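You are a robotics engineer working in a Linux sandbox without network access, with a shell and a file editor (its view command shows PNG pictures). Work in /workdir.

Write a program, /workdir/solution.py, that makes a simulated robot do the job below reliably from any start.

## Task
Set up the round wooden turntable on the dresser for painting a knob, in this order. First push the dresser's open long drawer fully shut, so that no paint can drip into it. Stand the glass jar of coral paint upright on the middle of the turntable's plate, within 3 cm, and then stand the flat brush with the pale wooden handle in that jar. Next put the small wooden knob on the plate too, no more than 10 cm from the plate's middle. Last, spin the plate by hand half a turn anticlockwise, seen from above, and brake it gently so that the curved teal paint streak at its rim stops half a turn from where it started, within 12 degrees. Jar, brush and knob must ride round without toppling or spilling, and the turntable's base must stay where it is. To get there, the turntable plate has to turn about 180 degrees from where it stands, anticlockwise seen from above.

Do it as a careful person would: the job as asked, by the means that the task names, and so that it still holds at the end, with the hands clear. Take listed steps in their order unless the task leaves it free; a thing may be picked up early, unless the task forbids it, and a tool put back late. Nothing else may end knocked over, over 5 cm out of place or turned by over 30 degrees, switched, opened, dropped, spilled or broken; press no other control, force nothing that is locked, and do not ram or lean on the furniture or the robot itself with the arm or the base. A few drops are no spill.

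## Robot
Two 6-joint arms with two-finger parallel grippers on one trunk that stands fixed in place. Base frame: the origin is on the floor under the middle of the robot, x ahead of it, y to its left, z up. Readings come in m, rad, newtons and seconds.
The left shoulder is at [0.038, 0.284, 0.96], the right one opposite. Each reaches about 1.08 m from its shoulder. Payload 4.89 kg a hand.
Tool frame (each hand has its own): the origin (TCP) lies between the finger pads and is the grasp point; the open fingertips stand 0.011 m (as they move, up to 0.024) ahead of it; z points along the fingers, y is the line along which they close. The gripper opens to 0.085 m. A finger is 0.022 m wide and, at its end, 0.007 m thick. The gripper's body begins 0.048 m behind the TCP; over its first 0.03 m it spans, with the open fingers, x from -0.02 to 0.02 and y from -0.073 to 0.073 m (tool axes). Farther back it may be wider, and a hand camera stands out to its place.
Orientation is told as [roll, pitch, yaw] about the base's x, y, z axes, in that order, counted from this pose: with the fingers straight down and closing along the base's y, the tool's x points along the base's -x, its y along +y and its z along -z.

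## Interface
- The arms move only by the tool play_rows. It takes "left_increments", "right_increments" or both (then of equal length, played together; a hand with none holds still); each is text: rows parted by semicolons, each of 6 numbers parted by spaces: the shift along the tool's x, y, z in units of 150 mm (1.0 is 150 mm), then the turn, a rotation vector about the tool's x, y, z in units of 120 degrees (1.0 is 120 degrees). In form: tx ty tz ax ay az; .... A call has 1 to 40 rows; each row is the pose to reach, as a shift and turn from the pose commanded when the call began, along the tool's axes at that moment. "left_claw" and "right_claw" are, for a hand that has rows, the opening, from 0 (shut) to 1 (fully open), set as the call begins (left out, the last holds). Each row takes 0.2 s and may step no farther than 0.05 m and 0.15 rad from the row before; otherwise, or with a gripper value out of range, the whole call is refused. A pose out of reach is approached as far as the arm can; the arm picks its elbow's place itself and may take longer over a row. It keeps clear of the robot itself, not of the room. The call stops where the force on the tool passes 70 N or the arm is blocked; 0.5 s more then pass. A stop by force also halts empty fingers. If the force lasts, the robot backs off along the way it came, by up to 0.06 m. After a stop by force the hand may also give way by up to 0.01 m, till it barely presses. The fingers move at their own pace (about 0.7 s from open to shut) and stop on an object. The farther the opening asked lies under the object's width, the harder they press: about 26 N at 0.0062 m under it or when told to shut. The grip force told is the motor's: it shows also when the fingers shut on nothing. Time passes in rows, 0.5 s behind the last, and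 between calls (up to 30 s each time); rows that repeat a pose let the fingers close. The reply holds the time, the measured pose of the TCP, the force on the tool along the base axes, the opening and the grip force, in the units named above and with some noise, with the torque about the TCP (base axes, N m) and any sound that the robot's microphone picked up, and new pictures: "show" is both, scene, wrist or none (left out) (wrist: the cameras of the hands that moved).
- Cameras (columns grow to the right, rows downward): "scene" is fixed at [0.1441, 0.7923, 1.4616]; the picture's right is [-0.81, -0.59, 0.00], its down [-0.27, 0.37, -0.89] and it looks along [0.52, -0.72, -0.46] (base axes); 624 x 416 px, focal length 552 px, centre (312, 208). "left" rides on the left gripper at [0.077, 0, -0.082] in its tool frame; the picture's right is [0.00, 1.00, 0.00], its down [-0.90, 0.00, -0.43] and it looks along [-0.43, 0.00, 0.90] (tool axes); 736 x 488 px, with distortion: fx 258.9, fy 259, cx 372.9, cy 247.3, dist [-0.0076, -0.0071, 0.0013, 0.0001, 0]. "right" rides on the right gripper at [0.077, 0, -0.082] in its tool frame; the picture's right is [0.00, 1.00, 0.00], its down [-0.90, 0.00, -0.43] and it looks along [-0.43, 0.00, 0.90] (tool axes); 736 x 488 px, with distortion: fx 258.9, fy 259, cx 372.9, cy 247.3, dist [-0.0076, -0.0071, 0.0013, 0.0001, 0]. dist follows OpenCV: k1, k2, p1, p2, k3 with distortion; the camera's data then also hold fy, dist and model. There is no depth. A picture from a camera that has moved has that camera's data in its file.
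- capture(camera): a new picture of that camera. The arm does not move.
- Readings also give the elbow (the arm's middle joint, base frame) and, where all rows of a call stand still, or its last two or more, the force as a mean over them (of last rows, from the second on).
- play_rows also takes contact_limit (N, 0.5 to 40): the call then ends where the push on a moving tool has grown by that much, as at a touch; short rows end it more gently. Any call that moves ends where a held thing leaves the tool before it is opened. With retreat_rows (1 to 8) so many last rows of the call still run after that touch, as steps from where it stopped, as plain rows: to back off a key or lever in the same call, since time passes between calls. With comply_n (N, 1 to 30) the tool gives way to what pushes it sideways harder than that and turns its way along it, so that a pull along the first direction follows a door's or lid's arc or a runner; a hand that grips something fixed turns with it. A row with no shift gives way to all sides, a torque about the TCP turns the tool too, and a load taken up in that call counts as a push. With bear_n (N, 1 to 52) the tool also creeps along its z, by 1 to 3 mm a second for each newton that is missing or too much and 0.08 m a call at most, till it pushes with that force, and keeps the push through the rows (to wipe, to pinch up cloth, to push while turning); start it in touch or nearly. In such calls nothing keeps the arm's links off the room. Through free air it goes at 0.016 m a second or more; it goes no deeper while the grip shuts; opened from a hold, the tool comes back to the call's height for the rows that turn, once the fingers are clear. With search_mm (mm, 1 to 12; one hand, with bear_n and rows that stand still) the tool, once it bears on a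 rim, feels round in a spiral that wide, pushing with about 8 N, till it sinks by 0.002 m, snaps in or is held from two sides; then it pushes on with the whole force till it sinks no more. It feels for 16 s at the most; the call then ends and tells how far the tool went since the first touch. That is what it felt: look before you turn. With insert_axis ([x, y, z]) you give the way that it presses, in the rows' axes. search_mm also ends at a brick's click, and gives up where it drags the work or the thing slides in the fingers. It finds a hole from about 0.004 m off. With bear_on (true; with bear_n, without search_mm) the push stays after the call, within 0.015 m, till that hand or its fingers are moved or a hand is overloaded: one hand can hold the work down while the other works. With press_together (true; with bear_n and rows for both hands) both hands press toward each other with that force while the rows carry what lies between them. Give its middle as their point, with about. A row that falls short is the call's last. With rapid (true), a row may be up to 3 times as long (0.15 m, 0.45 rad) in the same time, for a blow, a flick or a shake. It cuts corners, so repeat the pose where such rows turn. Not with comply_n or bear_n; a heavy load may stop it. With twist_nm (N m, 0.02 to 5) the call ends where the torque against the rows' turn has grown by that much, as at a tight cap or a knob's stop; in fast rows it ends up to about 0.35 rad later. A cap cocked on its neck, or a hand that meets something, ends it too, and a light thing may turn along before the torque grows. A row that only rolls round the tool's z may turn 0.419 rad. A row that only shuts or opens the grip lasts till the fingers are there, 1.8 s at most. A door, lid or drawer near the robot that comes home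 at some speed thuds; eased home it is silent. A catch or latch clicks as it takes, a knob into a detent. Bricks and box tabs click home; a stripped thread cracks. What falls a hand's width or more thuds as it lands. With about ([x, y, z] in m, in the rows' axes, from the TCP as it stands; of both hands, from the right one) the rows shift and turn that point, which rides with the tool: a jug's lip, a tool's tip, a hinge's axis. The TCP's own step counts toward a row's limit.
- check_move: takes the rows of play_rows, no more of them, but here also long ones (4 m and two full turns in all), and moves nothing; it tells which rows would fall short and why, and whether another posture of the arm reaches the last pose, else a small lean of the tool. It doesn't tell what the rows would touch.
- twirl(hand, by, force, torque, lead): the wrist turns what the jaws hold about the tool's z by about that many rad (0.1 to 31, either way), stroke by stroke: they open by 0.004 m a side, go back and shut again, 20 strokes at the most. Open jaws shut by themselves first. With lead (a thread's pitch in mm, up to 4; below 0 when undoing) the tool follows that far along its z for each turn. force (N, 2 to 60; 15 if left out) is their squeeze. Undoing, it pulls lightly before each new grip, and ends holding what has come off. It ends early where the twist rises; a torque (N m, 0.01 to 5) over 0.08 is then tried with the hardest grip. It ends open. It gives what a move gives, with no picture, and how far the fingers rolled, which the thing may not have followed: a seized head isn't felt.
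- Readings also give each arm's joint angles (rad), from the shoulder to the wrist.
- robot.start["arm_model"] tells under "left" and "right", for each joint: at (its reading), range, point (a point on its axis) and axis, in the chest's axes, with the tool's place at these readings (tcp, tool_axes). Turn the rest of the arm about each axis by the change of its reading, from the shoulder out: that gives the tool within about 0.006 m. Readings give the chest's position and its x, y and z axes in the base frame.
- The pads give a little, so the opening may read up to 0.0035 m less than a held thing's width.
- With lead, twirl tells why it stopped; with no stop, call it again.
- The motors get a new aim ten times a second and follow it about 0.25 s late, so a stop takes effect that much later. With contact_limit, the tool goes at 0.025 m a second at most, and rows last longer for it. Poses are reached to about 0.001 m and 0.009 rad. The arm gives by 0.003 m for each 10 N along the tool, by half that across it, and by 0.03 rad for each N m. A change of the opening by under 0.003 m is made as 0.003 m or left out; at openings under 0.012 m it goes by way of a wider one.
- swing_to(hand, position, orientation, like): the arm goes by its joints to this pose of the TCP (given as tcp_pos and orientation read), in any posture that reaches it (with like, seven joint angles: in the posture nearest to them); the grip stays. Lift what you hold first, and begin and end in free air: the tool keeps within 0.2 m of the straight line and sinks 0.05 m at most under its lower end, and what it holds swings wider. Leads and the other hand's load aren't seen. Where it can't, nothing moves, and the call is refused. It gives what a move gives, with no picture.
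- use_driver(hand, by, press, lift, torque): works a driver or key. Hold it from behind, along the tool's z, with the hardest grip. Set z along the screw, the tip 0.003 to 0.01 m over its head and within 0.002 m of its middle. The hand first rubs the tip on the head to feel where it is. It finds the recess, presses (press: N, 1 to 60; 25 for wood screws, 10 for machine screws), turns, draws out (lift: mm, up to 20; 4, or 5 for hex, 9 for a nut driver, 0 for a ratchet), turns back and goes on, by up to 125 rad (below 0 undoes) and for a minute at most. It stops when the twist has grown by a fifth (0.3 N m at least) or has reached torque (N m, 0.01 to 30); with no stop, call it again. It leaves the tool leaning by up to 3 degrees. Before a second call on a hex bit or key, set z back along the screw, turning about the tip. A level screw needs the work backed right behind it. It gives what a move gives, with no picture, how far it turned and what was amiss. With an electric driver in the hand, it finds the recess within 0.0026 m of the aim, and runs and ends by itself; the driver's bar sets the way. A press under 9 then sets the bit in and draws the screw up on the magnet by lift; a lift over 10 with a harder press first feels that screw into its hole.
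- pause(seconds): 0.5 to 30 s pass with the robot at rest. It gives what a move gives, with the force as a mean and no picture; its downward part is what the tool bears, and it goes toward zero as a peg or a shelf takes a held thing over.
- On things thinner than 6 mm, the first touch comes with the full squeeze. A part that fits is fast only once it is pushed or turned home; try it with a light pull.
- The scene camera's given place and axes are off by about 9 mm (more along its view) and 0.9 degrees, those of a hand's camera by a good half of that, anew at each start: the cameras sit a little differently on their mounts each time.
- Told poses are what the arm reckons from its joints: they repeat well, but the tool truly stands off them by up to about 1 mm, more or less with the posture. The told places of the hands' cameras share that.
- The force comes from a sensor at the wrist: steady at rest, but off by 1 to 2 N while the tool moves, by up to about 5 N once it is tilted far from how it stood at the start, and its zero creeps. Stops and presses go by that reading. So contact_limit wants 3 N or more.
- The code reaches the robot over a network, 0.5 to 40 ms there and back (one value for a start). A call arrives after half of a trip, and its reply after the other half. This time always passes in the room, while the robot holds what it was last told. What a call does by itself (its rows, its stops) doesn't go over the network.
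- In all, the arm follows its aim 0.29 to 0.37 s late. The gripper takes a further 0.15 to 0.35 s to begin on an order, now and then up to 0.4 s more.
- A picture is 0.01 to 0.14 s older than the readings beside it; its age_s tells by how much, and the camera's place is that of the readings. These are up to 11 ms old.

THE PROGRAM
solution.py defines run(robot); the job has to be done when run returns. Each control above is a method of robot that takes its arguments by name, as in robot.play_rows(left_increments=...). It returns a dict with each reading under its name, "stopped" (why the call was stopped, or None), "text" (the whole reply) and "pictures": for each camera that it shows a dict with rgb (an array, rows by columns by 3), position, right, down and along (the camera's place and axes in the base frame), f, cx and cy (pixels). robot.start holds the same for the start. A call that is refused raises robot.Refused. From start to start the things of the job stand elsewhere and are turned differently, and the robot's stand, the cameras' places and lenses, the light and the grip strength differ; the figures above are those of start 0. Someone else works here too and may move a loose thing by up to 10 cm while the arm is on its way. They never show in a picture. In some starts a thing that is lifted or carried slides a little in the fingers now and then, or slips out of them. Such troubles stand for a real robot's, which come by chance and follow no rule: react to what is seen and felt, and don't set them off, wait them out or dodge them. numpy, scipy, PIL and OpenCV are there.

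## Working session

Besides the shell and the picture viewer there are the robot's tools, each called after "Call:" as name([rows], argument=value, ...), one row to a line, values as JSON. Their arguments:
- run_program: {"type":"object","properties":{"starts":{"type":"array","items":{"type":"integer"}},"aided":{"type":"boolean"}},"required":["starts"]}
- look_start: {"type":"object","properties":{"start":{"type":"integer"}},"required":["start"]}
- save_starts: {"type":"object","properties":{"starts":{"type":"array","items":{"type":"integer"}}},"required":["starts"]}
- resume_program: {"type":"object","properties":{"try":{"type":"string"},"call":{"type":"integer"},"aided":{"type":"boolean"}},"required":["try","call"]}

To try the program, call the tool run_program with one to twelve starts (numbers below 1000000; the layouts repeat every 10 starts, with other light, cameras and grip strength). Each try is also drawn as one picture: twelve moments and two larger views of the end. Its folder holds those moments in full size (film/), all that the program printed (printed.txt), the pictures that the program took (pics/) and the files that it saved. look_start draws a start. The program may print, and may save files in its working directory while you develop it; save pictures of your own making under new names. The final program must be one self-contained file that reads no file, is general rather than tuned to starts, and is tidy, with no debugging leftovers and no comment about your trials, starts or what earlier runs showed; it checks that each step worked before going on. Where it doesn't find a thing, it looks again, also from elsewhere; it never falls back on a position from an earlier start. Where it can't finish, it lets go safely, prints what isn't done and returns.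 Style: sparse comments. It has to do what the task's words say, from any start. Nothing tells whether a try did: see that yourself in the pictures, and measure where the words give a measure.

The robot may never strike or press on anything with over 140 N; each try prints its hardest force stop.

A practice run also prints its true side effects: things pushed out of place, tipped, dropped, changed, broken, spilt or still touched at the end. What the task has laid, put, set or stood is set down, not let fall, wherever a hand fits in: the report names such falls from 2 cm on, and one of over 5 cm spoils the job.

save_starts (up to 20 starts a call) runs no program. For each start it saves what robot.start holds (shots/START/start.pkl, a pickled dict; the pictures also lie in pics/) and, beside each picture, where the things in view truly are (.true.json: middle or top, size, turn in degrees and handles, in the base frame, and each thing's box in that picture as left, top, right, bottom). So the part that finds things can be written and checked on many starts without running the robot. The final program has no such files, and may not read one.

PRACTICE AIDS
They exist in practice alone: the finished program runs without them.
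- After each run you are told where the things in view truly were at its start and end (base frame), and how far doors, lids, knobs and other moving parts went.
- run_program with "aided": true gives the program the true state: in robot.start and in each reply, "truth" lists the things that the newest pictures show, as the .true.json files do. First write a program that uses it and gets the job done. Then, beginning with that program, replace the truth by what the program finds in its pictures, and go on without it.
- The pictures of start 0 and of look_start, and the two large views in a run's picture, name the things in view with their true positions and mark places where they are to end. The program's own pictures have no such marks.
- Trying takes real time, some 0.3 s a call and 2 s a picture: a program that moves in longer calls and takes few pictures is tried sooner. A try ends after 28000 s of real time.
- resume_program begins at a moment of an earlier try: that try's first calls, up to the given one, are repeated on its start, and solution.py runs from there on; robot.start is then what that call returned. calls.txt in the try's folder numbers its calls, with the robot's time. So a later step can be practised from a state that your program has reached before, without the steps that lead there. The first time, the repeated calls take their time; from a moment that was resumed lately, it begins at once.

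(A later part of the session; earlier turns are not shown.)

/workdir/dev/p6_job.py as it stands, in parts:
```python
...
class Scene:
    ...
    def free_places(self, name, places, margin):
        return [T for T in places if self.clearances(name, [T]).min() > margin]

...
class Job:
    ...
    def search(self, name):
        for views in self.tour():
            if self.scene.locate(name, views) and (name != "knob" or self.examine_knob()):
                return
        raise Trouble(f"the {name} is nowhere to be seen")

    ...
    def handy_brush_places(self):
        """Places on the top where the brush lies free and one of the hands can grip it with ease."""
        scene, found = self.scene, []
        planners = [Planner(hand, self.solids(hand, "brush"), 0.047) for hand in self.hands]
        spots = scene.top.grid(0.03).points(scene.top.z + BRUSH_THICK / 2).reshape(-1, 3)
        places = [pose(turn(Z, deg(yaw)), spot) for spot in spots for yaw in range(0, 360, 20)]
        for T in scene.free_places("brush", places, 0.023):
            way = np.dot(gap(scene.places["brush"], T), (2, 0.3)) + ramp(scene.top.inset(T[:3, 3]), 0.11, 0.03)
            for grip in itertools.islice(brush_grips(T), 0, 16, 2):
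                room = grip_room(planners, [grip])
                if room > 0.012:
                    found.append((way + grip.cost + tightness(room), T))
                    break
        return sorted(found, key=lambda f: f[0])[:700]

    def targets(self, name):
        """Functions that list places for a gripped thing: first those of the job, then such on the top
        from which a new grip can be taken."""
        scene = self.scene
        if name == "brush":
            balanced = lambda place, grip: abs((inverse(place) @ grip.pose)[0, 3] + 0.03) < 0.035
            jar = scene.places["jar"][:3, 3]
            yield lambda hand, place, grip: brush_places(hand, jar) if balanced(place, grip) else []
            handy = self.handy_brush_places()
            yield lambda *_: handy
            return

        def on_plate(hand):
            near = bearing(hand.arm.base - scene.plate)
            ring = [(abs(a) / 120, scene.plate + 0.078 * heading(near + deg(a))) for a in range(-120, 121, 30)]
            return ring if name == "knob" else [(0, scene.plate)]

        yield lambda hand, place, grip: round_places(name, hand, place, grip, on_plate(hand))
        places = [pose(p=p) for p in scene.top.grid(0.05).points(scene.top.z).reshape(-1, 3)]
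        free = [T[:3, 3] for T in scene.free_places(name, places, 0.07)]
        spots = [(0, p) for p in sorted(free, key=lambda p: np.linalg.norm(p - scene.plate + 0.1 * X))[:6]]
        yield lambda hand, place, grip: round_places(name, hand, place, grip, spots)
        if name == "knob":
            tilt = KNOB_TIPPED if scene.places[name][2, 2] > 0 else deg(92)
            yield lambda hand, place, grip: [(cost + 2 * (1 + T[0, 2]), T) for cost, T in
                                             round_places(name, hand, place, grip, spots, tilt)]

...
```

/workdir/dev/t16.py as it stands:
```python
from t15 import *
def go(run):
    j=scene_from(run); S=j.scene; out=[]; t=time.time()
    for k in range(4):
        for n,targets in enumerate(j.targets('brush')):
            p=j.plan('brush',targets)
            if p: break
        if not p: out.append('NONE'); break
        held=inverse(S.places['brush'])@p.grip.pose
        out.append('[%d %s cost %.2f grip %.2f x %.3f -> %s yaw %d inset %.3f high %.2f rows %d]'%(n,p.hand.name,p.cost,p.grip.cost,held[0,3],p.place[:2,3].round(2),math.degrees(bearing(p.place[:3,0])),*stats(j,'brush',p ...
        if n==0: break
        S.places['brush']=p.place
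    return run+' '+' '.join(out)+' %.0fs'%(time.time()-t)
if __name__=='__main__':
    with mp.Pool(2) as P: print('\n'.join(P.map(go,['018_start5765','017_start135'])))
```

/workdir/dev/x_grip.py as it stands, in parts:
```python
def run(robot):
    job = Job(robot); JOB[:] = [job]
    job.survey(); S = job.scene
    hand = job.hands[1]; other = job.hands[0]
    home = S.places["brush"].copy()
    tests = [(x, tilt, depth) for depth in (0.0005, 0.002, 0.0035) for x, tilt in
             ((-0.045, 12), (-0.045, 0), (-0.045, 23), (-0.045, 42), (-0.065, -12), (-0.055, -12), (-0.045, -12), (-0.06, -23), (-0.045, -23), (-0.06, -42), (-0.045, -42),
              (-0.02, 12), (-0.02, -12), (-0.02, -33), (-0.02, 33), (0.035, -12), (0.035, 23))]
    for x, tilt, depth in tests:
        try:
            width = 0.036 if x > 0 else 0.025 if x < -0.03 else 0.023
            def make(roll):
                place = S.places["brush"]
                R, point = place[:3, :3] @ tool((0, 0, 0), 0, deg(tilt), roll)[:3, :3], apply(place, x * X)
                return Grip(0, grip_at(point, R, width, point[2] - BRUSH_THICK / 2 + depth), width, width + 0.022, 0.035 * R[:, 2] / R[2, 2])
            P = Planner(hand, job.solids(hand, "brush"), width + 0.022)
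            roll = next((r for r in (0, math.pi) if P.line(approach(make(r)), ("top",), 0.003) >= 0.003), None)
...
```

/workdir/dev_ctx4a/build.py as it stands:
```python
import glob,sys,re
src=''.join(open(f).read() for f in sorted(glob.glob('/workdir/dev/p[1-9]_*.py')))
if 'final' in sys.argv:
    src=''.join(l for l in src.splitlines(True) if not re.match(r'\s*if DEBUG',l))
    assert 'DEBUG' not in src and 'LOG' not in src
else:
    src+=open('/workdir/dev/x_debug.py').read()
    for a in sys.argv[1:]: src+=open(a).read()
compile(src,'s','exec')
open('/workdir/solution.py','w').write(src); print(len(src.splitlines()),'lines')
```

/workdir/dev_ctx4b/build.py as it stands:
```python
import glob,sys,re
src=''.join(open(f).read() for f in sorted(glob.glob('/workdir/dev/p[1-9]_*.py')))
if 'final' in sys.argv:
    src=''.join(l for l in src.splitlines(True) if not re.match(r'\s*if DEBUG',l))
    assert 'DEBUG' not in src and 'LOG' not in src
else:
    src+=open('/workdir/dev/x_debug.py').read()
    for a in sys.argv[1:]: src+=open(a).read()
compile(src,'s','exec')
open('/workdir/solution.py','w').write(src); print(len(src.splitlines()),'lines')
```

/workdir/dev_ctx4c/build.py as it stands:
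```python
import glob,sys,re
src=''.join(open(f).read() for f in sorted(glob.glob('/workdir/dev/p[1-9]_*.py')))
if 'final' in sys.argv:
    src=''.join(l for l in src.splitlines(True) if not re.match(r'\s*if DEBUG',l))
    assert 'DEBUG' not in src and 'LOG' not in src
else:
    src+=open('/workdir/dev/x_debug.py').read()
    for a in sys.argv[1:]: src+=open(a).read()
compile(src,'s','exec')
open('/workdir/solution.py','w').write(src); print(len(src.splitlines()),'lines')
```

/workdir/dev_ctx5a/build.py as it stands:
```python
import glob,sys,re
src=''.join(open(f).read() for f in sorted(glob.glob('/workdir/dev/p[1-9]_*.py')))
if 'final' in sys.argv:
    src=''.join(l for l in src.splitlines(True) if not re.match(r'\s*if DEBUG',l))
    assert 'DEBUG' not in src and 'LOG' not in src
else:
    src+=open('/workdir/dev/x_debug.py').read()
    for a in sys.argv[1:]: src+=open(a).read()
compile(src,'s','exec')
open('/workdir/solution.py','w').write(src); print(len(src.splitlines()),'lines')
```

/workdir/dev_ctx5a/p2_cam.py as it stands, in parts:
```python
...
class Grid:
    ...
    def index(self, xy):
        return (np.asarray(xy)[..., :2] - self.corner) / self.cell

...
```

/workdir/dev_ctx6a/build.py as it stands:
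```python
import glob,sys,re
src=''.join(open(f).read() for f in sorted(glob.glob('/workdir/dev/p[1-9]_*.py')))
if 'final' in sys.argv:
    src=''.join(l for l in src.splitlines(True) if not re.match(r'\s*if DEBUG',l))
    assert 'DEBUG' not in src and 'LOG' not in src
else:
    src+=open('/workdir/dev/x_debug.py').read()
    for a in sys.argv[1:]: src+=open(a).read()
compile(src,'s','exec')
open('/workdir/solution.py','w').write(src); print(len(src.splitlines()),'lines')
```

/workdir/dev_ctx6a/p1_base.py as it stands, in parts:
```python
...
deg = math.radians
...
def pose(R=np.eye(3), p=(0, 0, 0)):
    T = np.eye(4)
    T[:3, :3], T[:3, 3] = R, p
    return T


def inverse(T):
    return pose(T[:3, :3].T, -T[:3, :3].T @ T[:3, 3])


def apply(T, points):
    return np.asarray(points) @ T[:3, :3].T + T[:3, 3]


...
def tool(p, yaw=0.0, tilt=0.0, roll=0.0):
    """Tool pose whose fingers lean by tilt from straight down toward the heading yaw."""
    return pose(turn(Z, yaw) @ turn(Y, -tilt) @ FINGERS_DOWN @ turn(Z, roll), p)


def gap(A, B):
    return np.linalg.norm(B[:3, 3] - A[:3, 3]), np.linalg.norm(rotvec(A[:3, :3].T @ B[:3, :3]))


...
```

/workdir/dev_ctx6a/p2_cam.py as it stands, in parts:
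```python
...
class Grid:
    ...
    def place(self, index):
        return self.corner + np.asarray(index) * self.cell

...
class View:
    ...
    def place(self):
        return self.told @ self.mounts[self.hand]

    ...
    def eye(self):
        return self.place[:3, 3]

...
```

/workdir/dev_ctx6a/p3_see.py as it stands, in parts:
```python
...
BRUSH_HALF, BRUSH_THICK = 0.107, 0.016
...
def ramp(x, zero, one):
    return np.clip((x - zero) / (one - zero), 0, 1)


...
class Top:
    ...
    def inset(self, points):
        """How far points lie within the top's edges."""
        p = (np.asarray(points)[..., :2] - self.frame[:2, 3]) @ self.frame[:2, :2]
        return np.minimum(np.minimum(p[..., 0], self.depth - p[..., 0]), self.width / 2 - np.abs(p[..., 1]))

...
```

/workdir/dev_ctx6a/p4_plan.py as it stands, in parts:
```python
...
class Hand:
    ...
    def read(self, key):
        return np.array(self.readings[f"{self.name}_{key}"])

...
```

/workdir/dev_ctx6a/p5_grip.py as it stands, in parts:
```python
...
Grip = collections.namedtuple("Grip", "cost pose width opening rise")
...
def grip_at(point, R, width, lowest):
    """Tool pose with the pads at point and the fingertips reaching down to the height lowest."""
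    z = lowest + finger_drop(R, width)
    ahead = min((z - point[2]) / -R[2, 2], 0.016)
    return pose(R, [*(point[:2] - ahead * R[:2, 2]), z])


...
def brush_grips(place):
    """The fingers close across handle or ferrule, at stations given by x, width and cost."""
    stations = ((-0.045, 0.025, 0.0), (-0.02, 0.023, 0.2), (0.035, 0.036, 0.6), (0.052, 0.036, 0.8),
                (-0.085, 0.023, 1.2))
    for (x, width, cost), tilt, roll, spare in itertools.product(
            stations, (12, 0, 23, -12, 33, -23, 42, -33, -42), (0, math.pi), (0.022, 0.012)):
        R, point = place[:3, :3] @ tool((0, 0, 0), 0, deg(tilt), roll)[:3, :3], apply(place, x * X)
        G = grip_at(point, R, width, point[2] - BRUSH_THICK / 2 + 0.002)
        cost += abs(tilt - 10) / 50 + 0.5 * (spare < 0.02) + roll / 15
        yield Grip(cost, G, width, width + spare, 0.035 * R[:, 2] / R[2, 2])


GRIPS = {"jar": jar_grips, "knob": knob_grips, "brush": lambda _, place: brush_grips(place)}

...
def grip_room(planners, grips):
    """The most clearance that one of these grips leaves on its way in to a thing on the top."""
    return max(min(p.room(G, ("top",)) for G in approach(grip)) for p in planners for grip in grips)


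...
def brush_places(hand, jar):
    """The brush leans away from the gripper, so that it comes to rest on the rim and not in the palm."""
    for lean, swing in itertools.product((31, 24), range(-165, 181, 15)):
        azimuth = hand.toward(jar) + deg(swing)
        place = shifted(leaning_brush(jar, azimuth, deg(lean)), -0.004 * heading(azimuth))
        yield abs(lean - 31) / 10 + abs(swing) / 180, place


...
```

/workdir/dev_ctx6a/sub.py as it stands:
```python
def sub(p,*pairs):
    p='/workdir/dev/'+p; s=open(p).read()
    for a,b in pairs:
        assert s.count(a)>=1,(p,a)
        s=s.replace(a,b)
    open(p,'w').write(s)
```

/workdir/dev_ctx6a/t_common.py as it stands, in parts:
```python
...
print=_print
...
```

```bash
cd /workdir/dev && grep -v "^     \." ../runs/021_start7/trace.txt | grep -E "^x |G x" | sed -n 8,13p | cut -c1-140; python3 - <<'E'
s=open('x_grip.py').read()
a=s.index('    tests = ['); b=s.index('    for x, tilt, depth in tests')
s=s[:a]+'''    tests = [(x, tilt, depth) for x, tilt in ((-0.045, 12), (-0.045, 23), (-0.064, -12), (-0.045, 0), (-0.064, -23), (-0.064, -33), (-0.02, 12)) for depth in (0.002, 0.0005, 0.0012)]
'''+s[b:]
open('x_grip.py','w').write(s)
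E
python3 build.py x_grip.py
```

```text
  G x -0.060 tilt -23 depth 0.0005 roll 0 touched 0: w 0.0268 -> 0.0268 rise 1.8 mm df 2.9 true tilt 7 z 0.934 
  G x -0.045 tilt -23 depth 0.0005 roll 0 touched 0: w 0.0260 -> 0.0260 rise 0.5 mm df 3.0 true tilt 8 z 0.934 
  G x -0.020 tilt  12 depth 0.0005 roll 0 touched 0: w 0.0228 -> 0.0228 rise 0.3 mm df 0.5 true tilt 180 z 0.943 
  G x -0.020 tilt -12 depth 0.0005 roll 0 touched 0: w 0.0232 -> 0.0232 rise 0.4 mm df 0.9 true tilt 180 z 0.942 
  G x -0.020 tilt  33 depth 0.0005 roll 3 touched 0: w 0.0228 -> 0.0228 rise 0.0 mm df 0.0 true tilt 180 z 0.943 
  G x -0.045 tilt  12 depth 0.0020 roll 0 touched 0: w 0.0264 -> 0.0264 rise 0.1 mm df -0.1 true tilt 180 z 0.943 
1963 lines
```

Call:
run_program(starts=[7,17,19], aided=true)

```text
start 7: the program ran to its end; ended at 286 s after 212 calls; force stops 0; side effects: none; picture: runs/022_start7/film.png
truly, at the start (base frame, m): middle dresser drawer middle [0.638, 0.0, 0.544], slid to 0.1 (shut 0.0, open 0.3); mixing jar middle [0.973, 0.345, 0.948], turned 10.0 degrees; turntable top [0.66, 0.0, 0.941], turned -90.0 degrees; flat brush middle [0.825, -0.138, 0.913], turned 94.0 degrees; wooden knob middle [0.895, 0.436, 0.92], turned -37.0 degrees; turntable plate middle [0.66, 0.0, 0.933], turned to -0.0 degrees (shut 0.0, open 360.0)
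truly, at the end (base frame, m): middle dresser drawer middle [0.638, 0.0, 0.544], slid to 0.1 (shut 0.0, open 0.3); mixing jar middle [0.973, 0.345, 0.948], turned 10.0 degrees; turntable top [0.66, 0.0, 0.941], turned -91.0 degrees; flat brush middle [0.835, -0.139, 0.913], turned 95.0 degrees; wooden knob middle [0.895, 0.436, 0.92], turned -37.0 degrees; turntable plate middle [0.66, 0.0, 0.933], turned to -1.3 degrees (shut 0.0, open 360.0); cotton rag middle [0.766, -0.361, 0.916], its own corners [[0.784, -0.351, 0.907], [0.872, -0.413, 0.906], [0.732, -0.476, 0.933], [0.66, -0.272, 0.908]], 52% lying open; right top dresser drawer middle [0.748, -0.22, 0.755], slid to 0.0 (shut 0.0, open 0.3); right top drawer pull middle [0.553, -0.22, 0.759], turned to 0.0 degrees (shut 0.0, open 100.0)
truly, parts that move: middle dresser drawer slides from 0 (shut) to 300 (open) mm: 100 at the start, 100 to 100 on the way, 100 at the end; turntable plate turns from 0 (shut) to 360 (open) degrees: -0 at the start, -1.4 to -0 on the way, -1.3 at the end; left top drawer pull turns from 0 (shut) to 100 (open) degrees: 0 at the start, 0 to 0 on the way, 0 at the end; right top drawer pull turns from 0 (shut) to 100 (open) degrees: 0 at the start, 0 to 0 on the way, 0 at the end; left top dresser drawer slides from 0 (shut) to 300 (open) mm: 0 at the start, 0 to 0 on the way, 0 at the end; right top dresser drawer slides from 0 (shut) to 300 (open) mm: 0 at the start, 0 to 0 on the way, 0 at the end

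start 17: the program ran to its end; ended at 285 s after 212 calls; force stops 0; side effects: none; picture: runs/022_start17/film.png
truly, at the start (base frame, m): middle dresser drawer middle [0.638, 0.0, 0.544], slid to 0.1 (shut 0.0, open 0.3); mixing jar middle [0.973, 0.345, 0.948], turned 10.0 degrees; turntable top [0.66, 0.0, 0.941], turned -90.0 degrees; flat brush middle [0.825, -0.138, 0.913], turned 94.0 degrees; wooden knob middle [0.895, 0.436, 0.92], turned -37.0 degrees; turntable plate middle [0.66, 0.0, 0.933], turned to -0.0 degrees (shut 0.0, open 360.0)
truly, at the end (base frame, m): middle dresser drawer middle [0.638, 0.0, 0.544], slid to 0.1 (shut 0.0, open 0.3); mixing jar middle [0.973, 0.345, 0.948], turned 10.0 degrees; turntable top [0.66, 0.0, 0.941], turned -91.0 degrees; flat brush middle [0.826, -0.139, 0.913], turned 94.0 degrees; wooden knob middle [0.895, 0.436, 0.92], turned -37.0 degrees; turntable plate middle [0.66, 0.0, 0.933], turned to -1.1 degrees (shut 0.0, open 360.0); cotton rag middle [0.766, -0.361, 0.916], its own corners [[0.784, -0.351, 0.907], [0.872, -0.413, 0.906], [0.732, -0.476, 0.933], [0.66, -0.272, 0.908]], 52% lying open; right top dresser drawer middle [0.748, -0.22, 0.755], slid to 0.0 (shut 0.0, open 0.3); right top drawer pull middle [0.553, -0.22, 0.759], turned to 0.0 degrees (shut 0.0, open 100.0)
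truly, parts that move: middle dresser drawer slides from 0 (shut) to 300 (open) mm: 100 at the start, 100 to 100 on the way, 100 at the end; turntable plate turns from 0 (shut) to 360 (open) degrees: -0 at the start, -1.4 to -0 on the way, -1.1 at the end; left top drawer pull turns from 0 (shut) to 100 (open) degrees: 0 at the start, 0 to 0 on the way, 0 at the end; right top drawer pull turns from 0 (shut) to 100 (open) degrees: 0 at the start, 0 to 0 on the way, 0 at the end; left top dresser drawer slides from 0 (shut) to 300 (open) mm: 0 at the start, 0 to 0 on the way, 0 at the end; right top dresser drawer slides from 0 (shut) to 300 (open) mm: 0 at the start, 0 to 0 on the way, 0 at the end

start 19: the program ran to its end; ended at 289 s after 212 calls; force stops 0; side effects: none; picture: runs/022_start19/film.png
truly, at the start (base frame, m): middle dresser drawer middle [0.688, 0.0, 0.544], slid to 0.1 (shut 0.0, open 0.3); mixing jar middle [0.805, 0.236, 0.948], turned -132.0 degrees; turntable top [0.71, 0.0, 0.941], turned -90.0 degrees; flat brush middle [0.768, -0.227, 0.913], turned -9.0 degrees; wooden knob middle [0.643, 0.463, 0.92], turned 59.0 degrees; turntable plate middle [0.71, 0.0, 0.933], turned to -0.0 degrees (shut 0.0, open 360.0)
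truly, at the end (base frame, m): middle dresser drawer middle [0.688, 0.0, 0.544], slid to 0.1 (shut 0.0, open 0.3); mixing jar middle [0.805, 0.236, 0.948], turned -132.0 degrees; turntable top [0.71, 0.0, 0.941], turned -90.0 degrees; flat brush middle [0.76, -0.226, 0.913], turned -9.0 degrees; wooden knob middle [0.643, 0.463, 0.92], turned 59.0 degrees; turntable plate middle [0.71, 0.0, 0.933], turned to -0.0 degrees (shut 0.0, open 360.0); cotton rag middle [0.816, -0.361, 0.916], its own corners [[0.834, -0.351, 0.907], [0.922, -0.413, 0.906], [0.782, -0.476, 0.933], [0.71, -0.272, 0.908]], 52% lying open; right top drawer pull middle [0.603, -0.22, 0.759], turned to 0.0 degrees (shut 0.0, open 100.0); right top dresser drawer middle [0.798, -0.22, 0.755], slid to 0.0 (shut 0.0, open 0.3)
truly, parts that move: middle dresser drawer slides from 0 (shut) to 300 (open) mm: 100 at the start, 100 to 100 on the way, 100 at the end; turntable plate turns from 0 (shut) to 360 (open) degrees: -0 at the start, -0 to -0 on the way, -0 at the end; left top drawer pull turns from 0 (shut) to 100 (open) degrees: 0 at the start, 0 to 0 on the way, 0 at the end; right top drawer pull turns from 0 (shut) to 100 (open) degrees: 0 at the start, 0 to 0 on the way, 0 at the end; left top dresser drawer slides from 0 (shut) to 300 (open) mm: 0 at the start, 0 to 0 on the way, 0 at the end; right top dresser drawer slides from 0 (shut) to 300 (open) mm: 0 at the start, 0 to 0 on the way, 0 at the end; right middle drawer pull turns from 0 (shut) to 100 (open) degrees: 0 at the start, 0 to 0 on the way, 0 at the end
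```

```bash
cd /workdir/runs && for r in 022_start7 022_start17 022_start19; do echo == $r; grep -h -E " G x|on edge|^x " $r/trace.txt | cut -c1-140; done
```

```text
== 022_start7
  G x -0.045 tilt  12 depth 0.0020 roll 0 touched 0: w 0.0264 -> 0.0264 rise 0.2 mm df -0.6 true tilt 8 z 0.935 
  G x -0.045 tilt  12 depth 0.0005 roll 0 touched 0: w 0.0264 -> 0.0264 rise 1.9 mm df 2.6 true tilt 8 z 0.934 
  G x -0.045 tilt  12 depth 0.0012 roll 0 touched 0: w 0.0264 -> 0.0264 rise 0.6 mm df 2.5 true tilt 8 z 0.934 
  G x -0.045 tilt  23 depth 0.0020 roll 0 touched 0: w 0.0264 -> 0.0264 rise 0.0 mm df 0.0 true tilt 8 z 0.936 
  G x -0.045 tilt  23 depth 0.0005 roll 0 touched 0: w 0.0264 -> 0.0264 rise 1.1 mm df 3.7 true tilt 7 z 0.934 
  G x -0.045 tilt  23 depth 0.0012 roll 0 touched 0: w 0.0264 -> 0.0264 rise 1.1 mm df 0.0 true tilt 8 z 0.935 
  G x -0.064 tilt -12 depth 0.0020 roll 0 touched 0: w 0.0260 -> 0.0260 rise 0.2 mm df 0.2 true tilt 7 z 0.936 
  G x -0.064 tilt -12 depth 0.0005 roll 0 touched 0: w 0.0260 -> 0.0260 rise 1.4 mm df 2.6 true tilt 7 z 0.935 
  G x -0.064 tilt -12 depth 0.0012 roll 0 touched 0: w 0.0260 -> 0.0260 rise 0.8 mm df 2.9 true tilt 7 z 0.935 
  G x -0.045 tilt   0 depth 0.0020 roll 0 touched 0: w 0.0264 -> 0.0264 rise 0.2 mm df 0.0 true tilt 7 z 0.936 
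  G x -0.045 tilt   0 depth 0.0005 roll 0 touched 0: w 0.0264 -> 0.0264 rise 1.5 mm df 2.6 true tilt 7 z 0.935 
  G x -0.045 tilt   0 depth 0.0012 roll 0 touched 0: w 0.0264 -> 0.0264 rise 0.4 mm df 0.8 true tilt 7 z 0.935 
  G x -0.064 tilt -23 depth 0.0020 roll 0 touched 0: w 0.0260 -> 0.0260 rise 0.2 mm df 0.3 true tilt 6 z 0.936 
  G x -0.064 tilt -23 depth 0.0005 roll 0 touched 0: w 0.0260 -> 0.0260 rise 0.9 mm df 2.2 true tilt 3 z 0.938 
  G x -0.064 tilt -23 depth 0.0012 roll 0 touched 0: w 0.0260 -> 0.0260 rise 0.1 mm df 0.4 true tilt 6 z 0.936 
  G x -0.064 tilt -33 depth 0.0020 roll 0 touched 0: w 0.0264 -> 0.0260 rise -0.2 mm df -0.5 true tilt 4 z 0.938 
  G x -0.064 tilt -33 depth 0.0005 roll 0 touched 0: w 0.0260 -> 0.0260 rise 0.2 mm df 1.1 true tilt 0 z 0.942 
  G x -0.064 tilt -33 depth 0.0012 roll 0 touched 0: w 0.0260 -> 0.0260 rise 0.1 mm df 0.2 true tilt 0 z 0.942 
  G x -0.020 tilt  12 depth 0.0020 roll 0 touched 0: w 0.0232 -> 0.0232 rise 0.1 mm df 0.3 true tilt 0 z 0.943 
  G x -0.020 tilt  12 depth 0.0005 roll 0 touched 0: w 0.0228 -> 0.0228 rise 0.7 mm df 0.7 true tilt 0 z 0.942 
  G x -0.020 tilt  12 depth 0.0012 roll 0 touched 0: w 0.0228 -> 0.0228 rise 0.3 mm df 0.6 true tilt 0 z 0.943 
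== 022_start17
  G x -0.045 tilt  12 depth 0.0020 roll 0 touched 0: w 0.0264 -> 0.0264 rise 0.0 mm df 0.3 true tilt 8 z 0.934 
  G x -0.045 tilt  12 depth 0.0005 roll 0 touched 0: w 0.0264 -> 0.0264 rise 0.1 mm df 0.0 true tilt 8 z 0.935 
  G x -0.045 tilt  12 depth 0.0012 roll 0 touched 0: w 0.0264 -> 0.0264 rise 0.1 mm df 0.2 true tilt 8 z 0.935 
  G x -0.045 tilt  23 depth 0.0020 roll 0 touched 0: w 0.0260 -> 0.0260 rise 0.1 mm df -0.2 true tilt 8 z 0.935 
  G x -0.045 tilt  23 depth 0.0005 roll 0 touched 0: w 0.0264 -> 0.0264 rise 0.2 mm df 0.1 true tilt 8 z 0.935 
  G x -0.045 tilt  23 depth 0.0012 roll 0 touched 0: w 0.0264 -> 0.0264 rise 0.2 mm df 0.1 true tilt 8 z 0.935 
  G x -0.064 tilt -12 depth 0.0020 roll 0 touched 0: w 0.0260 -> 0.0268 rise -0.3 mm df 0.1 true tilt 11 z 0.932 
  G x -0.064 tilt -12 depth 0.0005 roll 0 touched 0: w 0.0260 -> 0.0260 rise 0.1 mm df 0.2 true tilt 8 z 0.935 
  G x -0.064 tilt -12 depth 0.0012 roll 0 touched 0: w 0.0260 -> 0.0260 rise 0.5 mm df -1.3 true tilt 7 z 0.934 
  G x -0.045 tilt   0 depth 0.0020 roll 0 touched 0: w 0.0264 -> 0.0264 rise 0.1 mm df 0.2 true tilt 8 z 0.935 
  G x -0.045 tilt   0 depth 0.0005 roll 0 touched 0: w 0.0264 -> 0.0264 rise 0.1 mm df 0.0 true tilt 8 z 0.935 
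  G x -0.045 tilt   0 depth 0.0012 roll 0 touched 0: w 0.0264 -> 0.0264 rise 0.0 mm df 0.5 true tilt 8 z 0.935 
  G x -0.064 tilt -23 depth 0.0020 roll 0 touched 0: w 0.0260 -> 0.0260 rise 0.1 mm df 0.2 true tilt 8 z 0.934 
  G x -0.064 tilt -23 depth 0.0005 roll 0 touched 0: w 0.0260 -> 0.0260 rise 0.2 mm df 0.2 true tilt 8 z 0.935 
  G x -0.064 tilt -23 depth 0.0012 roll 0 touched 0: w 0.0260 -> 0.0260 rise 0.1 mm df 0.2 true tilt 8 z 0.935 
  G x -0.064 tilt -33 depth 0.0020 roll 0 touched 0: w 0.0264 -> 0.0264 rise 0.1 mm df 0.2 true tilt 8 z 0.934 
  G x -0.064 tilt -33 depth 0.0005 roll 0 touched 0: w 0.0260 -> 0.0260 rise 0.0 mm df 0.1 true tilt 8 z 0.935 
  G x -0.064 tilt -33 depth 0.0012 roll 0 touched 0: w 0.0260 -> 0.0260 rise -0.4 mm df -0.3 true tilt 8 z 0.934 
  G x -0.020 tilt  12 depth 0.0020 roll 0 touched 0: w 0.0228 -> 0.0228 rise 0.1 mm df 0.1 true tilt 9 z 0.937 
  G x -0.020 tilt  12 depth 0.0005 roll 0 touched 0: w 0.0228 -> 0.0228 rise 0.1 mm df 0.7 true tilt 9 z 0.938 
  G x -0.020 tilt  12 depth 0.0012 roll 0 touched 0: w 0.0228 -> 0.0228 rise -0.5 mm df 0.0 true tilt 10 z 0.938 
== 022_start19
  G x -0.045 tilt  12 depth 0.0020 roll 0 touched 0: w 0.0265 -> 0.0265 rise 0.2 mm df 0.0 true tilt 0 z 0.941 
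  G x -0.045 tilt  12 depth 0.0005 roll 0 touched 0: w 0.0265 -> 0.0265 rise 0.2 mm df -0.1 true tilt 0 z 0.942 
  G x -0.045 tilt  12 depth 0.0012 roll 0 touched 0: w 0.0265 -> 0.0265 rise 0.1 mm df 0.3 true tilt 0 z 0.943 
  G x -0.045 tilt  23 depth 0.0020 roll 0 touched 0: w 0.0265 -> 0.0000 rise 0.1 mm df 0.2 true tilt 0 z 0.913 stopped in row 4 (right hand)
  G x -0.045 tilt  23 depth 0.0005 roll 0 touched 0: w 0.0259 -> 0.0259 rise 0.0 mm df -0.2 true tilt 0 z 0.943 
  G x -0.045 tilt  23 depth 0.0012 roll 0 touched 0: w 0.0265 -> 0.0265 rise 0.0 mm df -0.1 true tilt 0 z 0.943 
  G x -0.064 tilt -12 depth 0.0020 roll 0 touched 0: w 0.0259 -> 0.0259 rise -0.2 mm df -0.1 true tilt 0 z 0.942 
  G x -0.064 tilt -12 depth 0.0005 roll 0 touched 0: w 0.0259 -> 0.0259 rise 0.1 mm df 0.0 true tilt 0 z 0.942 
  G x -0.064 tilt -12 depth 0.0012 roll 0 touched 0: w 0.0259 -> 0.0267 rise 0.1 mm df 0.6 true tilt 11 z 0.932 
  G x -0.045 tilt   0 depth 0.0020 roll 0 touched 0: w 0.0265 -> 0.0265 rise 0.1 mm df 0.1 true tilt 0 z 0.944 
  G x -0.045 tilt   0 depth 0.0005 roll 0 touched 0: w 0.0265 -> 0.0265 rise 0.1 mm df 0.3 true tilt 0 z 0.943 
  G x -0.045 tilt   0 depth 0.0012 roll 0 touched 0: w 0.0265 -> 0.0265 rise 0.0 mm df 0.1 true tilt 0 z 0.943 
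  G x -0.064 tilt -23 depth 0.0020 roll 0 touched 0: w 0.0259 -> 0.0259 rise 0.0 mm df 0.0 true tilt 0 z 0.943 
  G x -0.064 tilt -23 depth 0.0005 roll 0 touched 0: w 0.0259 -> 0.0259 rise 0.1 mm df 0.3 true tilt 0 z 0.943 
  G x -0.064 tilt -23 depth 0.0012 roll 0 touched 0: w 0.0259 -> 0.0259 rise 0.1 mm df 0.0 true tilt 0 z 0.943 
  G x -0.064 tilt -33 depth 0.0020 roll 0 touched 0: w 0.0265 -> 0.0265 rise 0.4 mm df -0.1 true tilt 4 z 0.939 
  G x -0.064 tilt -33 depth 0.0005 roll 0 touched 0: w 0.0259 -> 0.0259 rise 0.0 mm df 0.2 true tilt 0 z 0.943 
  G x -0.064 tilt -33 depth 0.0012 roll 0 touched 0: w 0.0265 -> 0.0265 rise 0.1 mm df -0.1 true tilt 0 z 0.943 
  G x -0.020 tilt  12 depth 0.0020 roll 0 touched 0: w 0.0227 -> 0.0224 rise -0.2 mm df -0.2 true tilt 6 z 0.921 
  G x -0.020 tilt  12 depth 0.0005 roll 0 touched 0: w 0.0227 -> 0.0227 rise 0.2 mm df 0.1 true tilt 0 z 0.943 
  G x -0.020 tilt  12 depth 0.0012 roll 0 touched 0: w 0.0232 -> 0.0232 rise 0.1 mm df 0.1 true tilt 0 z 0.943 
```

```bash
cd /workdir/dev && cp -r /workdir/dev /workdir/dev_ctx7a
python3 - <<'E'
from sub import sub
sub('p5_grip.py',('''    """The fingers close across handle or ferrule, at stations given by x, width and cost."""
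    stations = ((-0.045, 0.025, 0.0), (-0.02, 0.023, 0.2), (0.035, 0.036, 0.6), (0.052, 0.036, 0.8),
                (-0.085, 0.023, 1.2))
    for (x, width, cost), tilt, roll, spare in itertools.product(
            stations, (12, 0, 23, -12, 33, -23, 42, -33, -42), (0, math.pi), (0.022, 0.012)):
        R, point = place[:3, :3] @ tool((0, 0, 0), 0, deg(tilt), roll)[:3, :3], apply(place, x * X)
        G = grip_at(point, R, width, point[2] - BRUSH_THICK / 2 + 0.002)
        cost += abs(tilt - 10) / 50 + 0.5 * (spare < 0.02) + roll / 15
        yield Grip(cost, G, width, width + spare, 0.035 * R[:, 2] / R[2, 2])
''','''    """The fingers close across handle or ferrule, at stations given by x, width, cost and taper. The handle
    holds best where it widens toward the pads' lower corner, so each taper suits one sense of the tilt."""
    stations = ((-0.045, 0.026, 0.0, 1), (-0.064, 0.026, 0.1, -1), (-0.02, 0.023, 0.2, 1), (0.035, 0.038, 0.6, 0),
                (0.052, 0.038, 0.8, 0), (-0.085, 0.023, 1.2, -1))
    for (x, width, cost, taper), tilt, roll, spare in itertools.product(
            stations, (12, 0, 23, -12, 33, -23, 42, -33, -42), (0, math.pi), (0.021, 0.011)):
        R, point = place[:3, :3] @ tool((0, 0, 0), 0, deg(tilt), roll)[:3, :3], apply(place, x * X)
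        G = grip_at(point, R, width, point[2] - BRUSH_THICK / 2 + 0.0005)
        cost += abs(tilt - 10) / 50 + 1.2 * (taper * tilt < 0) + 0.5 * (spare < 0.02) + roll / 15
        yield Grip(cost, G, width, width + spare, 0.035 * R[:, 2] / R[2, 2])
'''))
sub('p6_job.py',('''        for T in scene.free_places("brush", places, 0.023):
            way = np.dot(gap(scene.places["brush"], T), (2, 0.3)) + ramp(scene.top.inset(T[:3, 3]), 0.11, 0.03)
            for grip in itertools.islice(brush_grips(T), 0, 16, 2):
                room = grip_room(planners, [grip])
''','''        easy = sorted(brush_grips(np.eye(4)), key=lambda grip: grip.cost)
        easy = [grip for grip in easy if grip.cost < 0.8 and grip.opening > 0.046 and grip.pose[0, 3] < -0.035]
        for T in scene.free_places("brush", places, 0.023):
            way = np.dot(gap(scene.places["brush"], T), (2, 0.3)) + ramp(scene.top.inset(T[:3, 3]), 0.11, 0.03)
            for grip in easy:
                room = grip_room(planners, [grip._replace(pose=T @ grip.pose, rise=T[:3, :3] @ grip.rise)])
'''))
E
cat t15.py | head -40; cat > t20.py <<'E'
from t_mc import *
easy = sorted(brush_grips(np.eye(4)), key=lambda grip: grip.cost)
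for g in easy[:40]: print(round(g.cost,2), g.pose[:3,3].round(4), round(math.degrees(math.asin(g.pose[0,2]))), g.opening, g.cost < 0.8 and g.opening > 0.046 and g.pose[0, 3] < -0.035)
E
OMP_NUM_THREADS=1 python3 t20.py
```

```text
from t13 import *
def scene_from(run):
    s=pickle.load(open(f'/workdir/shots/5/start.pkl','rb')); JOB.clear(); j=Job(types.SimpleNamespace(start=s)); S=j.scene
    f,d,w,S.plate,S.clutter,S.places=pickle.load(open(f'/tmp/scene_{run}.pkl','rb')); S.top=Top(f,d,w)
    for h in j.hands: h.aim=h.home
    return j
if __name__=='__main__':
    j=scene_from('018_start5765'); S=j.scene
    H=sorted(j.handy_brush_places(),key=lambda o:o[0]); print(len(H))
    for c,T in H[:40]: print(round(c,2),T[:2,3].round(3),round(math.degrees(bearing(T[:3,0]))),'inset %.3f'%S.top.inset(T[None,:3,3])[0])
    planners = [Planner(hand, j.solids(hand, "brush"), 0.047) for hand in j.hands]
    for x in (.72,.76,.8,.84,.88):
      for y in (-.2,-.215,-.23):
        for yaw in (180,200):
            T=pose(turn(Z,deg(yaw)),(x,y,S.top.z+.008)); print(x,y,yaw,'clear %.3f'%S.clearances('brush',[T]).min(),'room',[round(grip_room([p],[next(brush_grips(T))]),3) for p in planners], 'any',round(grip_room(planners,list(brush_grips(T))[:36]),3))
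0.04 [-0.0483  0.      0.0177] 12 0.047 True
0.2 [-0.045  0.     0.016] 0 0.047 True
0.24 [-0.0233  0.      0.0179] 12 0.044 False
0.25 [-0.0483  0.      0.0177] 12 0.047 True
0.26 [-0.0513  0.      0.0184] 23 0.047 True
0.3 [-0.064  0.     0.016] 0 0.047 True
0.4 [-0.02    0.      0.0161] 0 0.044 False
0.41 [-0.045  0.     0.016] 0 0.047 True
0.45 [-0.0233  0.      0.0179] 12 0.044 False
0.46 [-0.0537  0.      0.0182] 33 0.047 True
0.46 [-0.0263  0.      0.0185] 23 0.044 False
0.47 [-0.0513  0.      0.0184] 23 0.047 True
0.51 [-0.064  0.     0.016] 0 0.047 True
0.54 [-0.0483  0.      0.0177] 12 0.037 False
0.54 [-0.0607  0.      0.0177] -12 0.047 True
0.61 [-0.02    0.      0.0161] 0 0.044 False
0.64 [-0.0557  0.      0.0173] 42 0.047 True
0.64 [0.0317 0.     0.0168] 12 0.059 False
0.66 [-0.0287  0.      0.0183] 33 0.044 False
0.67 [-0.0537  0.      0.0182] 33 0.047 True
0.67 [-0.0263  0.      0.0185] 23 0.044 False
0.7 [-0.045  0.     0.016] 0 0.037 False
0.74 [-0.0233  0.      0.0179] 12 0.034 False
0.75 [-0.0483  0.      0.0177] 12 0.037 False
0.75 [-0.0607  0.      0.0177] -12 0.047 True
0.76 [-0.0513  0.      0.0184] 23 0.037 False
0.76 [-0.0577  0.      0.0184] -23 0.047 True
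0.8 [-0.064  0.     0.016] 0 0.037 False
0.8 [0.035 0.    0.015] 0 0.059 False
0.84 [-0.0307  0.      0.0174] 42 0.044 False
0.84 [0.0487 0.     0.0168] 12 0.059 False
0.85 [-0.0557  0.      0.0173] 42 0.047 False
0.85 [0.0317 0.     0.0168] 12 0.059 False
0.86 [0.0287 0.     0.0175] 23 0.059 False
0.87 [-0.0287  0.      0.0183] 33 0.044 False
0.9 [-0.02    0.      0.0161] 0 0.034 False
0.91 [-0.045  0.     0.016] 0 0.037 False
0.95 [-0.0233  0.      0.0179] 12 0.034 False
0.96 [-0.0537  0.      0.0182] 33 0.037 False
0.96 [-0.0553  0.      0.0182] -33 0.047 False
```

```bash
cd /workdir/dev && python3 - <<'E'
from sub import sub
sub('p6_job.py',('''        easy = sorted(brush_grips(np.eye(4)), key=lambda grip: grip.cost)
        easy = [grip for grip in easy if grip.cost < 0.8 and grip.opening > 0.046 and grip.pose[0, 3] < -0.035]
''','''        grips = sorted(brush_grips(np.eye(4)), key=lambda grip: grip.cost)
        easy = [grip for grip in grips if grip.cost < 0.8 and grip.opening > 0.045 and suits_jar(grip.pose)]
'''),('''            balanced = lambda place, grip: abs((inverse(place) @ grip.pose)[0, 3] + 0.03) < 0.035
            jar = scene.places["jar"][:3, 3]
            yield lambda hand, place, grip: brush_places(hand, jar) if balanced(place, grip) else []
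''','''            jar = scene.places["jar"][:3, 3]
            yield lambda hand, place, grip: brush_places(hand, jar) if suits_jar(inverse(place) @ grip.pose) else []
'''))
sub('p5_grip.py',('''GRIPS = {"jar"''','''def suits_jar(held):
    """Whether a grip, given in the brush's frame, is clear of the part that dips in and near enough to its weight."""
    return -0.068 < held[0, 3] < 0.005


GRIPS = {"jar"'''))
E
ls /tmp/scene_*.pkl; OMP_NUM_THREADS=1 python3 t16.py; grep -n "close_on" -A16 p6_job.py | sed -n 18,40p
```

```text
/tmp/scene_017_start135.pkl
/tmp/scene_018_start5765.pkl
018_start5765 [1 right cost 2.25 grip 1.20 x -0.053 -> [ 0.94 -0.19] yaw 160 inset 0.111 high 0.03 rows 10] [0 right cost 1.34 grip 0.76 x -0.058 -> [ 0.79 -0.01] yaw 155 inset 0.146 high 0.30 rows 45] 16s
017_start135 [1 right cost 2.23 grip 1.15 x -0.053 -> [ 0.94 -0.22] yaw 160 inset 0.114 high 0.03 rows 11] [0 right cost 1.33 grip 0.76 x -0.058 -> [ 0.79 -0.01] yaw 155 inset 0.147 high 0.30 rows 45] 16s
434-            hand.set_fingers(grip.opening)
435-        hand.move(near, step=0.015)
436-        return False
437-
438-    def brush_has_swung(self, hand):
```

```bash
cd /workdir/runs && grep -h -B0 -E "^     \. [lr]" 01[4-9]_start*/trace.txt | awk '{print $0}' | python3 -c "
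import sys,re,collections
" ; python3 - <<'E'
import glob,re,collections
C=collections.defaultdict(list)
for f in sorted(glob.glob('/workdir/runs/01[3-9]_start*/trace.txt')):
    L=open(f).read().splitlines()
    name=None; prev=None
    for l in L:
        m=re.search(r'plan (\w+)|PLAN (\w+)',l)
        if m: name=m.group(1) or m.group(2)
        m=re.match(r'     \. ([lr]) (\S+) \[(.*?)\] \[(.*?)\] (\S+)',l)
        if m:
            w=float(m.group(5))
            if prev is not None and prev[0]==m.group(1) and prev[1]-w>0.008 and 0.002<w<0.045 and prev[2]==m.group(3)[:10]: C[name].append((w,f.split('/')[-2]))
            prev=(m.group(1),w,m.group(3)[:10])
for k,v in C.items(): print(k,len(v),sorted(round(w*1000,1) for w,_ in v))
E
sed -n 1,60p 019_start215/trace.txt | cut -c1-160 | grep -v "^     \." | head -30
```

```text
brush 35 [20.5, 21.1, 22.0, 22.8, 22.8, 22.8, 22.9, 23.1, 25.1, 25.2, 25.3, 25.6, 25.6, 26.0, 26.0, 26.4, 26.4, 26.4, 26.4, 26.4, 26.4, 26.4, 26.4, 26.5, 26.7, 26.7, 26.8, 26.9, 38.4, 38.5, 38.7, 38.8, 39.2, 39.2, 39.5]
knob 28 [32.1, 32.8, 32.9, 33.1, 33.1, 33.2, 33.2, 33.3, 33.5, 33.5, 33.5, 33.5, 33.6, 33.6, 33.6, 33.6, 33.6, 33.6, 33.6, 33.6, 33.6, 33.6, 33.7, 33.8, 34.0, 34.0, 34.0, 34.1]
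jar 11 [4.8, 5.2, 5.3, 5.6, 5.6, 5.7, 6.0, 22.8, 22.8, 26.4, 26.4]
    pic 0 left ['run', 'run', 'survey']
    pic 1 right ['run', 'run', 'survey']
    pic 2 left ['run', 'run', 'survey']
    pic 3 right ['run', 'run', 'survey']
    pic 4 left ['run', 'run', 'survey']
    pic 5 right ['run', 'run', 'survey']
    pic 6 left ['run', 'run', 'survey']
    pic 7 right ['run', 'run', 'survey']
    pic 8 left ['run', 'run', 'survey']
    pic 9 right ['run', 'run', 'survey']
   cal 245 0.16 [  1.5   4.3  -6.3   2.1   0.4  -2.3  -3.5  -0.4   0.1  -5.    2.3  -3.5 903.9]
   cal 903 0.11 [  1.4   4.5  -6.2   2.7   0.5  -2.1  -3.4  -0.2  -0.1  -5.1   2.2  -4.7 903.9]
   cal 1288 0.14 [  1.1   4.7  -6.1   2.9   1.2  -2.2  -3.4  -0.4  -0.2  -5.7   2.   -5.1 904. ]
   spot jar [1.0473 0.356  0.9048] 0.992
   fit jar [0.8752] [0.9828]
  FOUND jar [1.046 0.357 0.947] 0 0
   spot brush [ 1.0023 -0.148   0.9128] 0.785
   fit brush [0.9309 0.5848 0.8031 0.9815] [0.9441 0.9274 0.9997 0.9799]
  FOUND brush [ 1.004 -0.148  0.913] 163 0
   spot knob [0.7683 0.272  0.9048] 0.745
   fit knob [0.4785 0.2313] [1.     0.9893] 0.963 [(0, 261)]
  FOUND knob [0.764 0.273 0.92 ] 0 0
Done: look over the dresser
  drawer [-0.048 -0.25 ] 0.232 left (0.02, -0.0, 0.6632251157578453)
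  drawer pushed 0.013 0.007 [-31.2   1.8   5.5]
    pic 10 left ['run', 'run', 'shut_drawer']
    pic 11 right ['run', 'run', 'shut_drawer']
Done: shut the drawer
  PLAN jar left cost 1.37 grip 1.00 tilt 30 yaw 6 open 0.03 held [-0.01   0.037  0.078] -> tilt 30 yaw -21 [0.761 0.    0.941] axis z 1.00 [2, 1, 2]
    pic 12 left ['fetch', 'pick', 'recheck']
```

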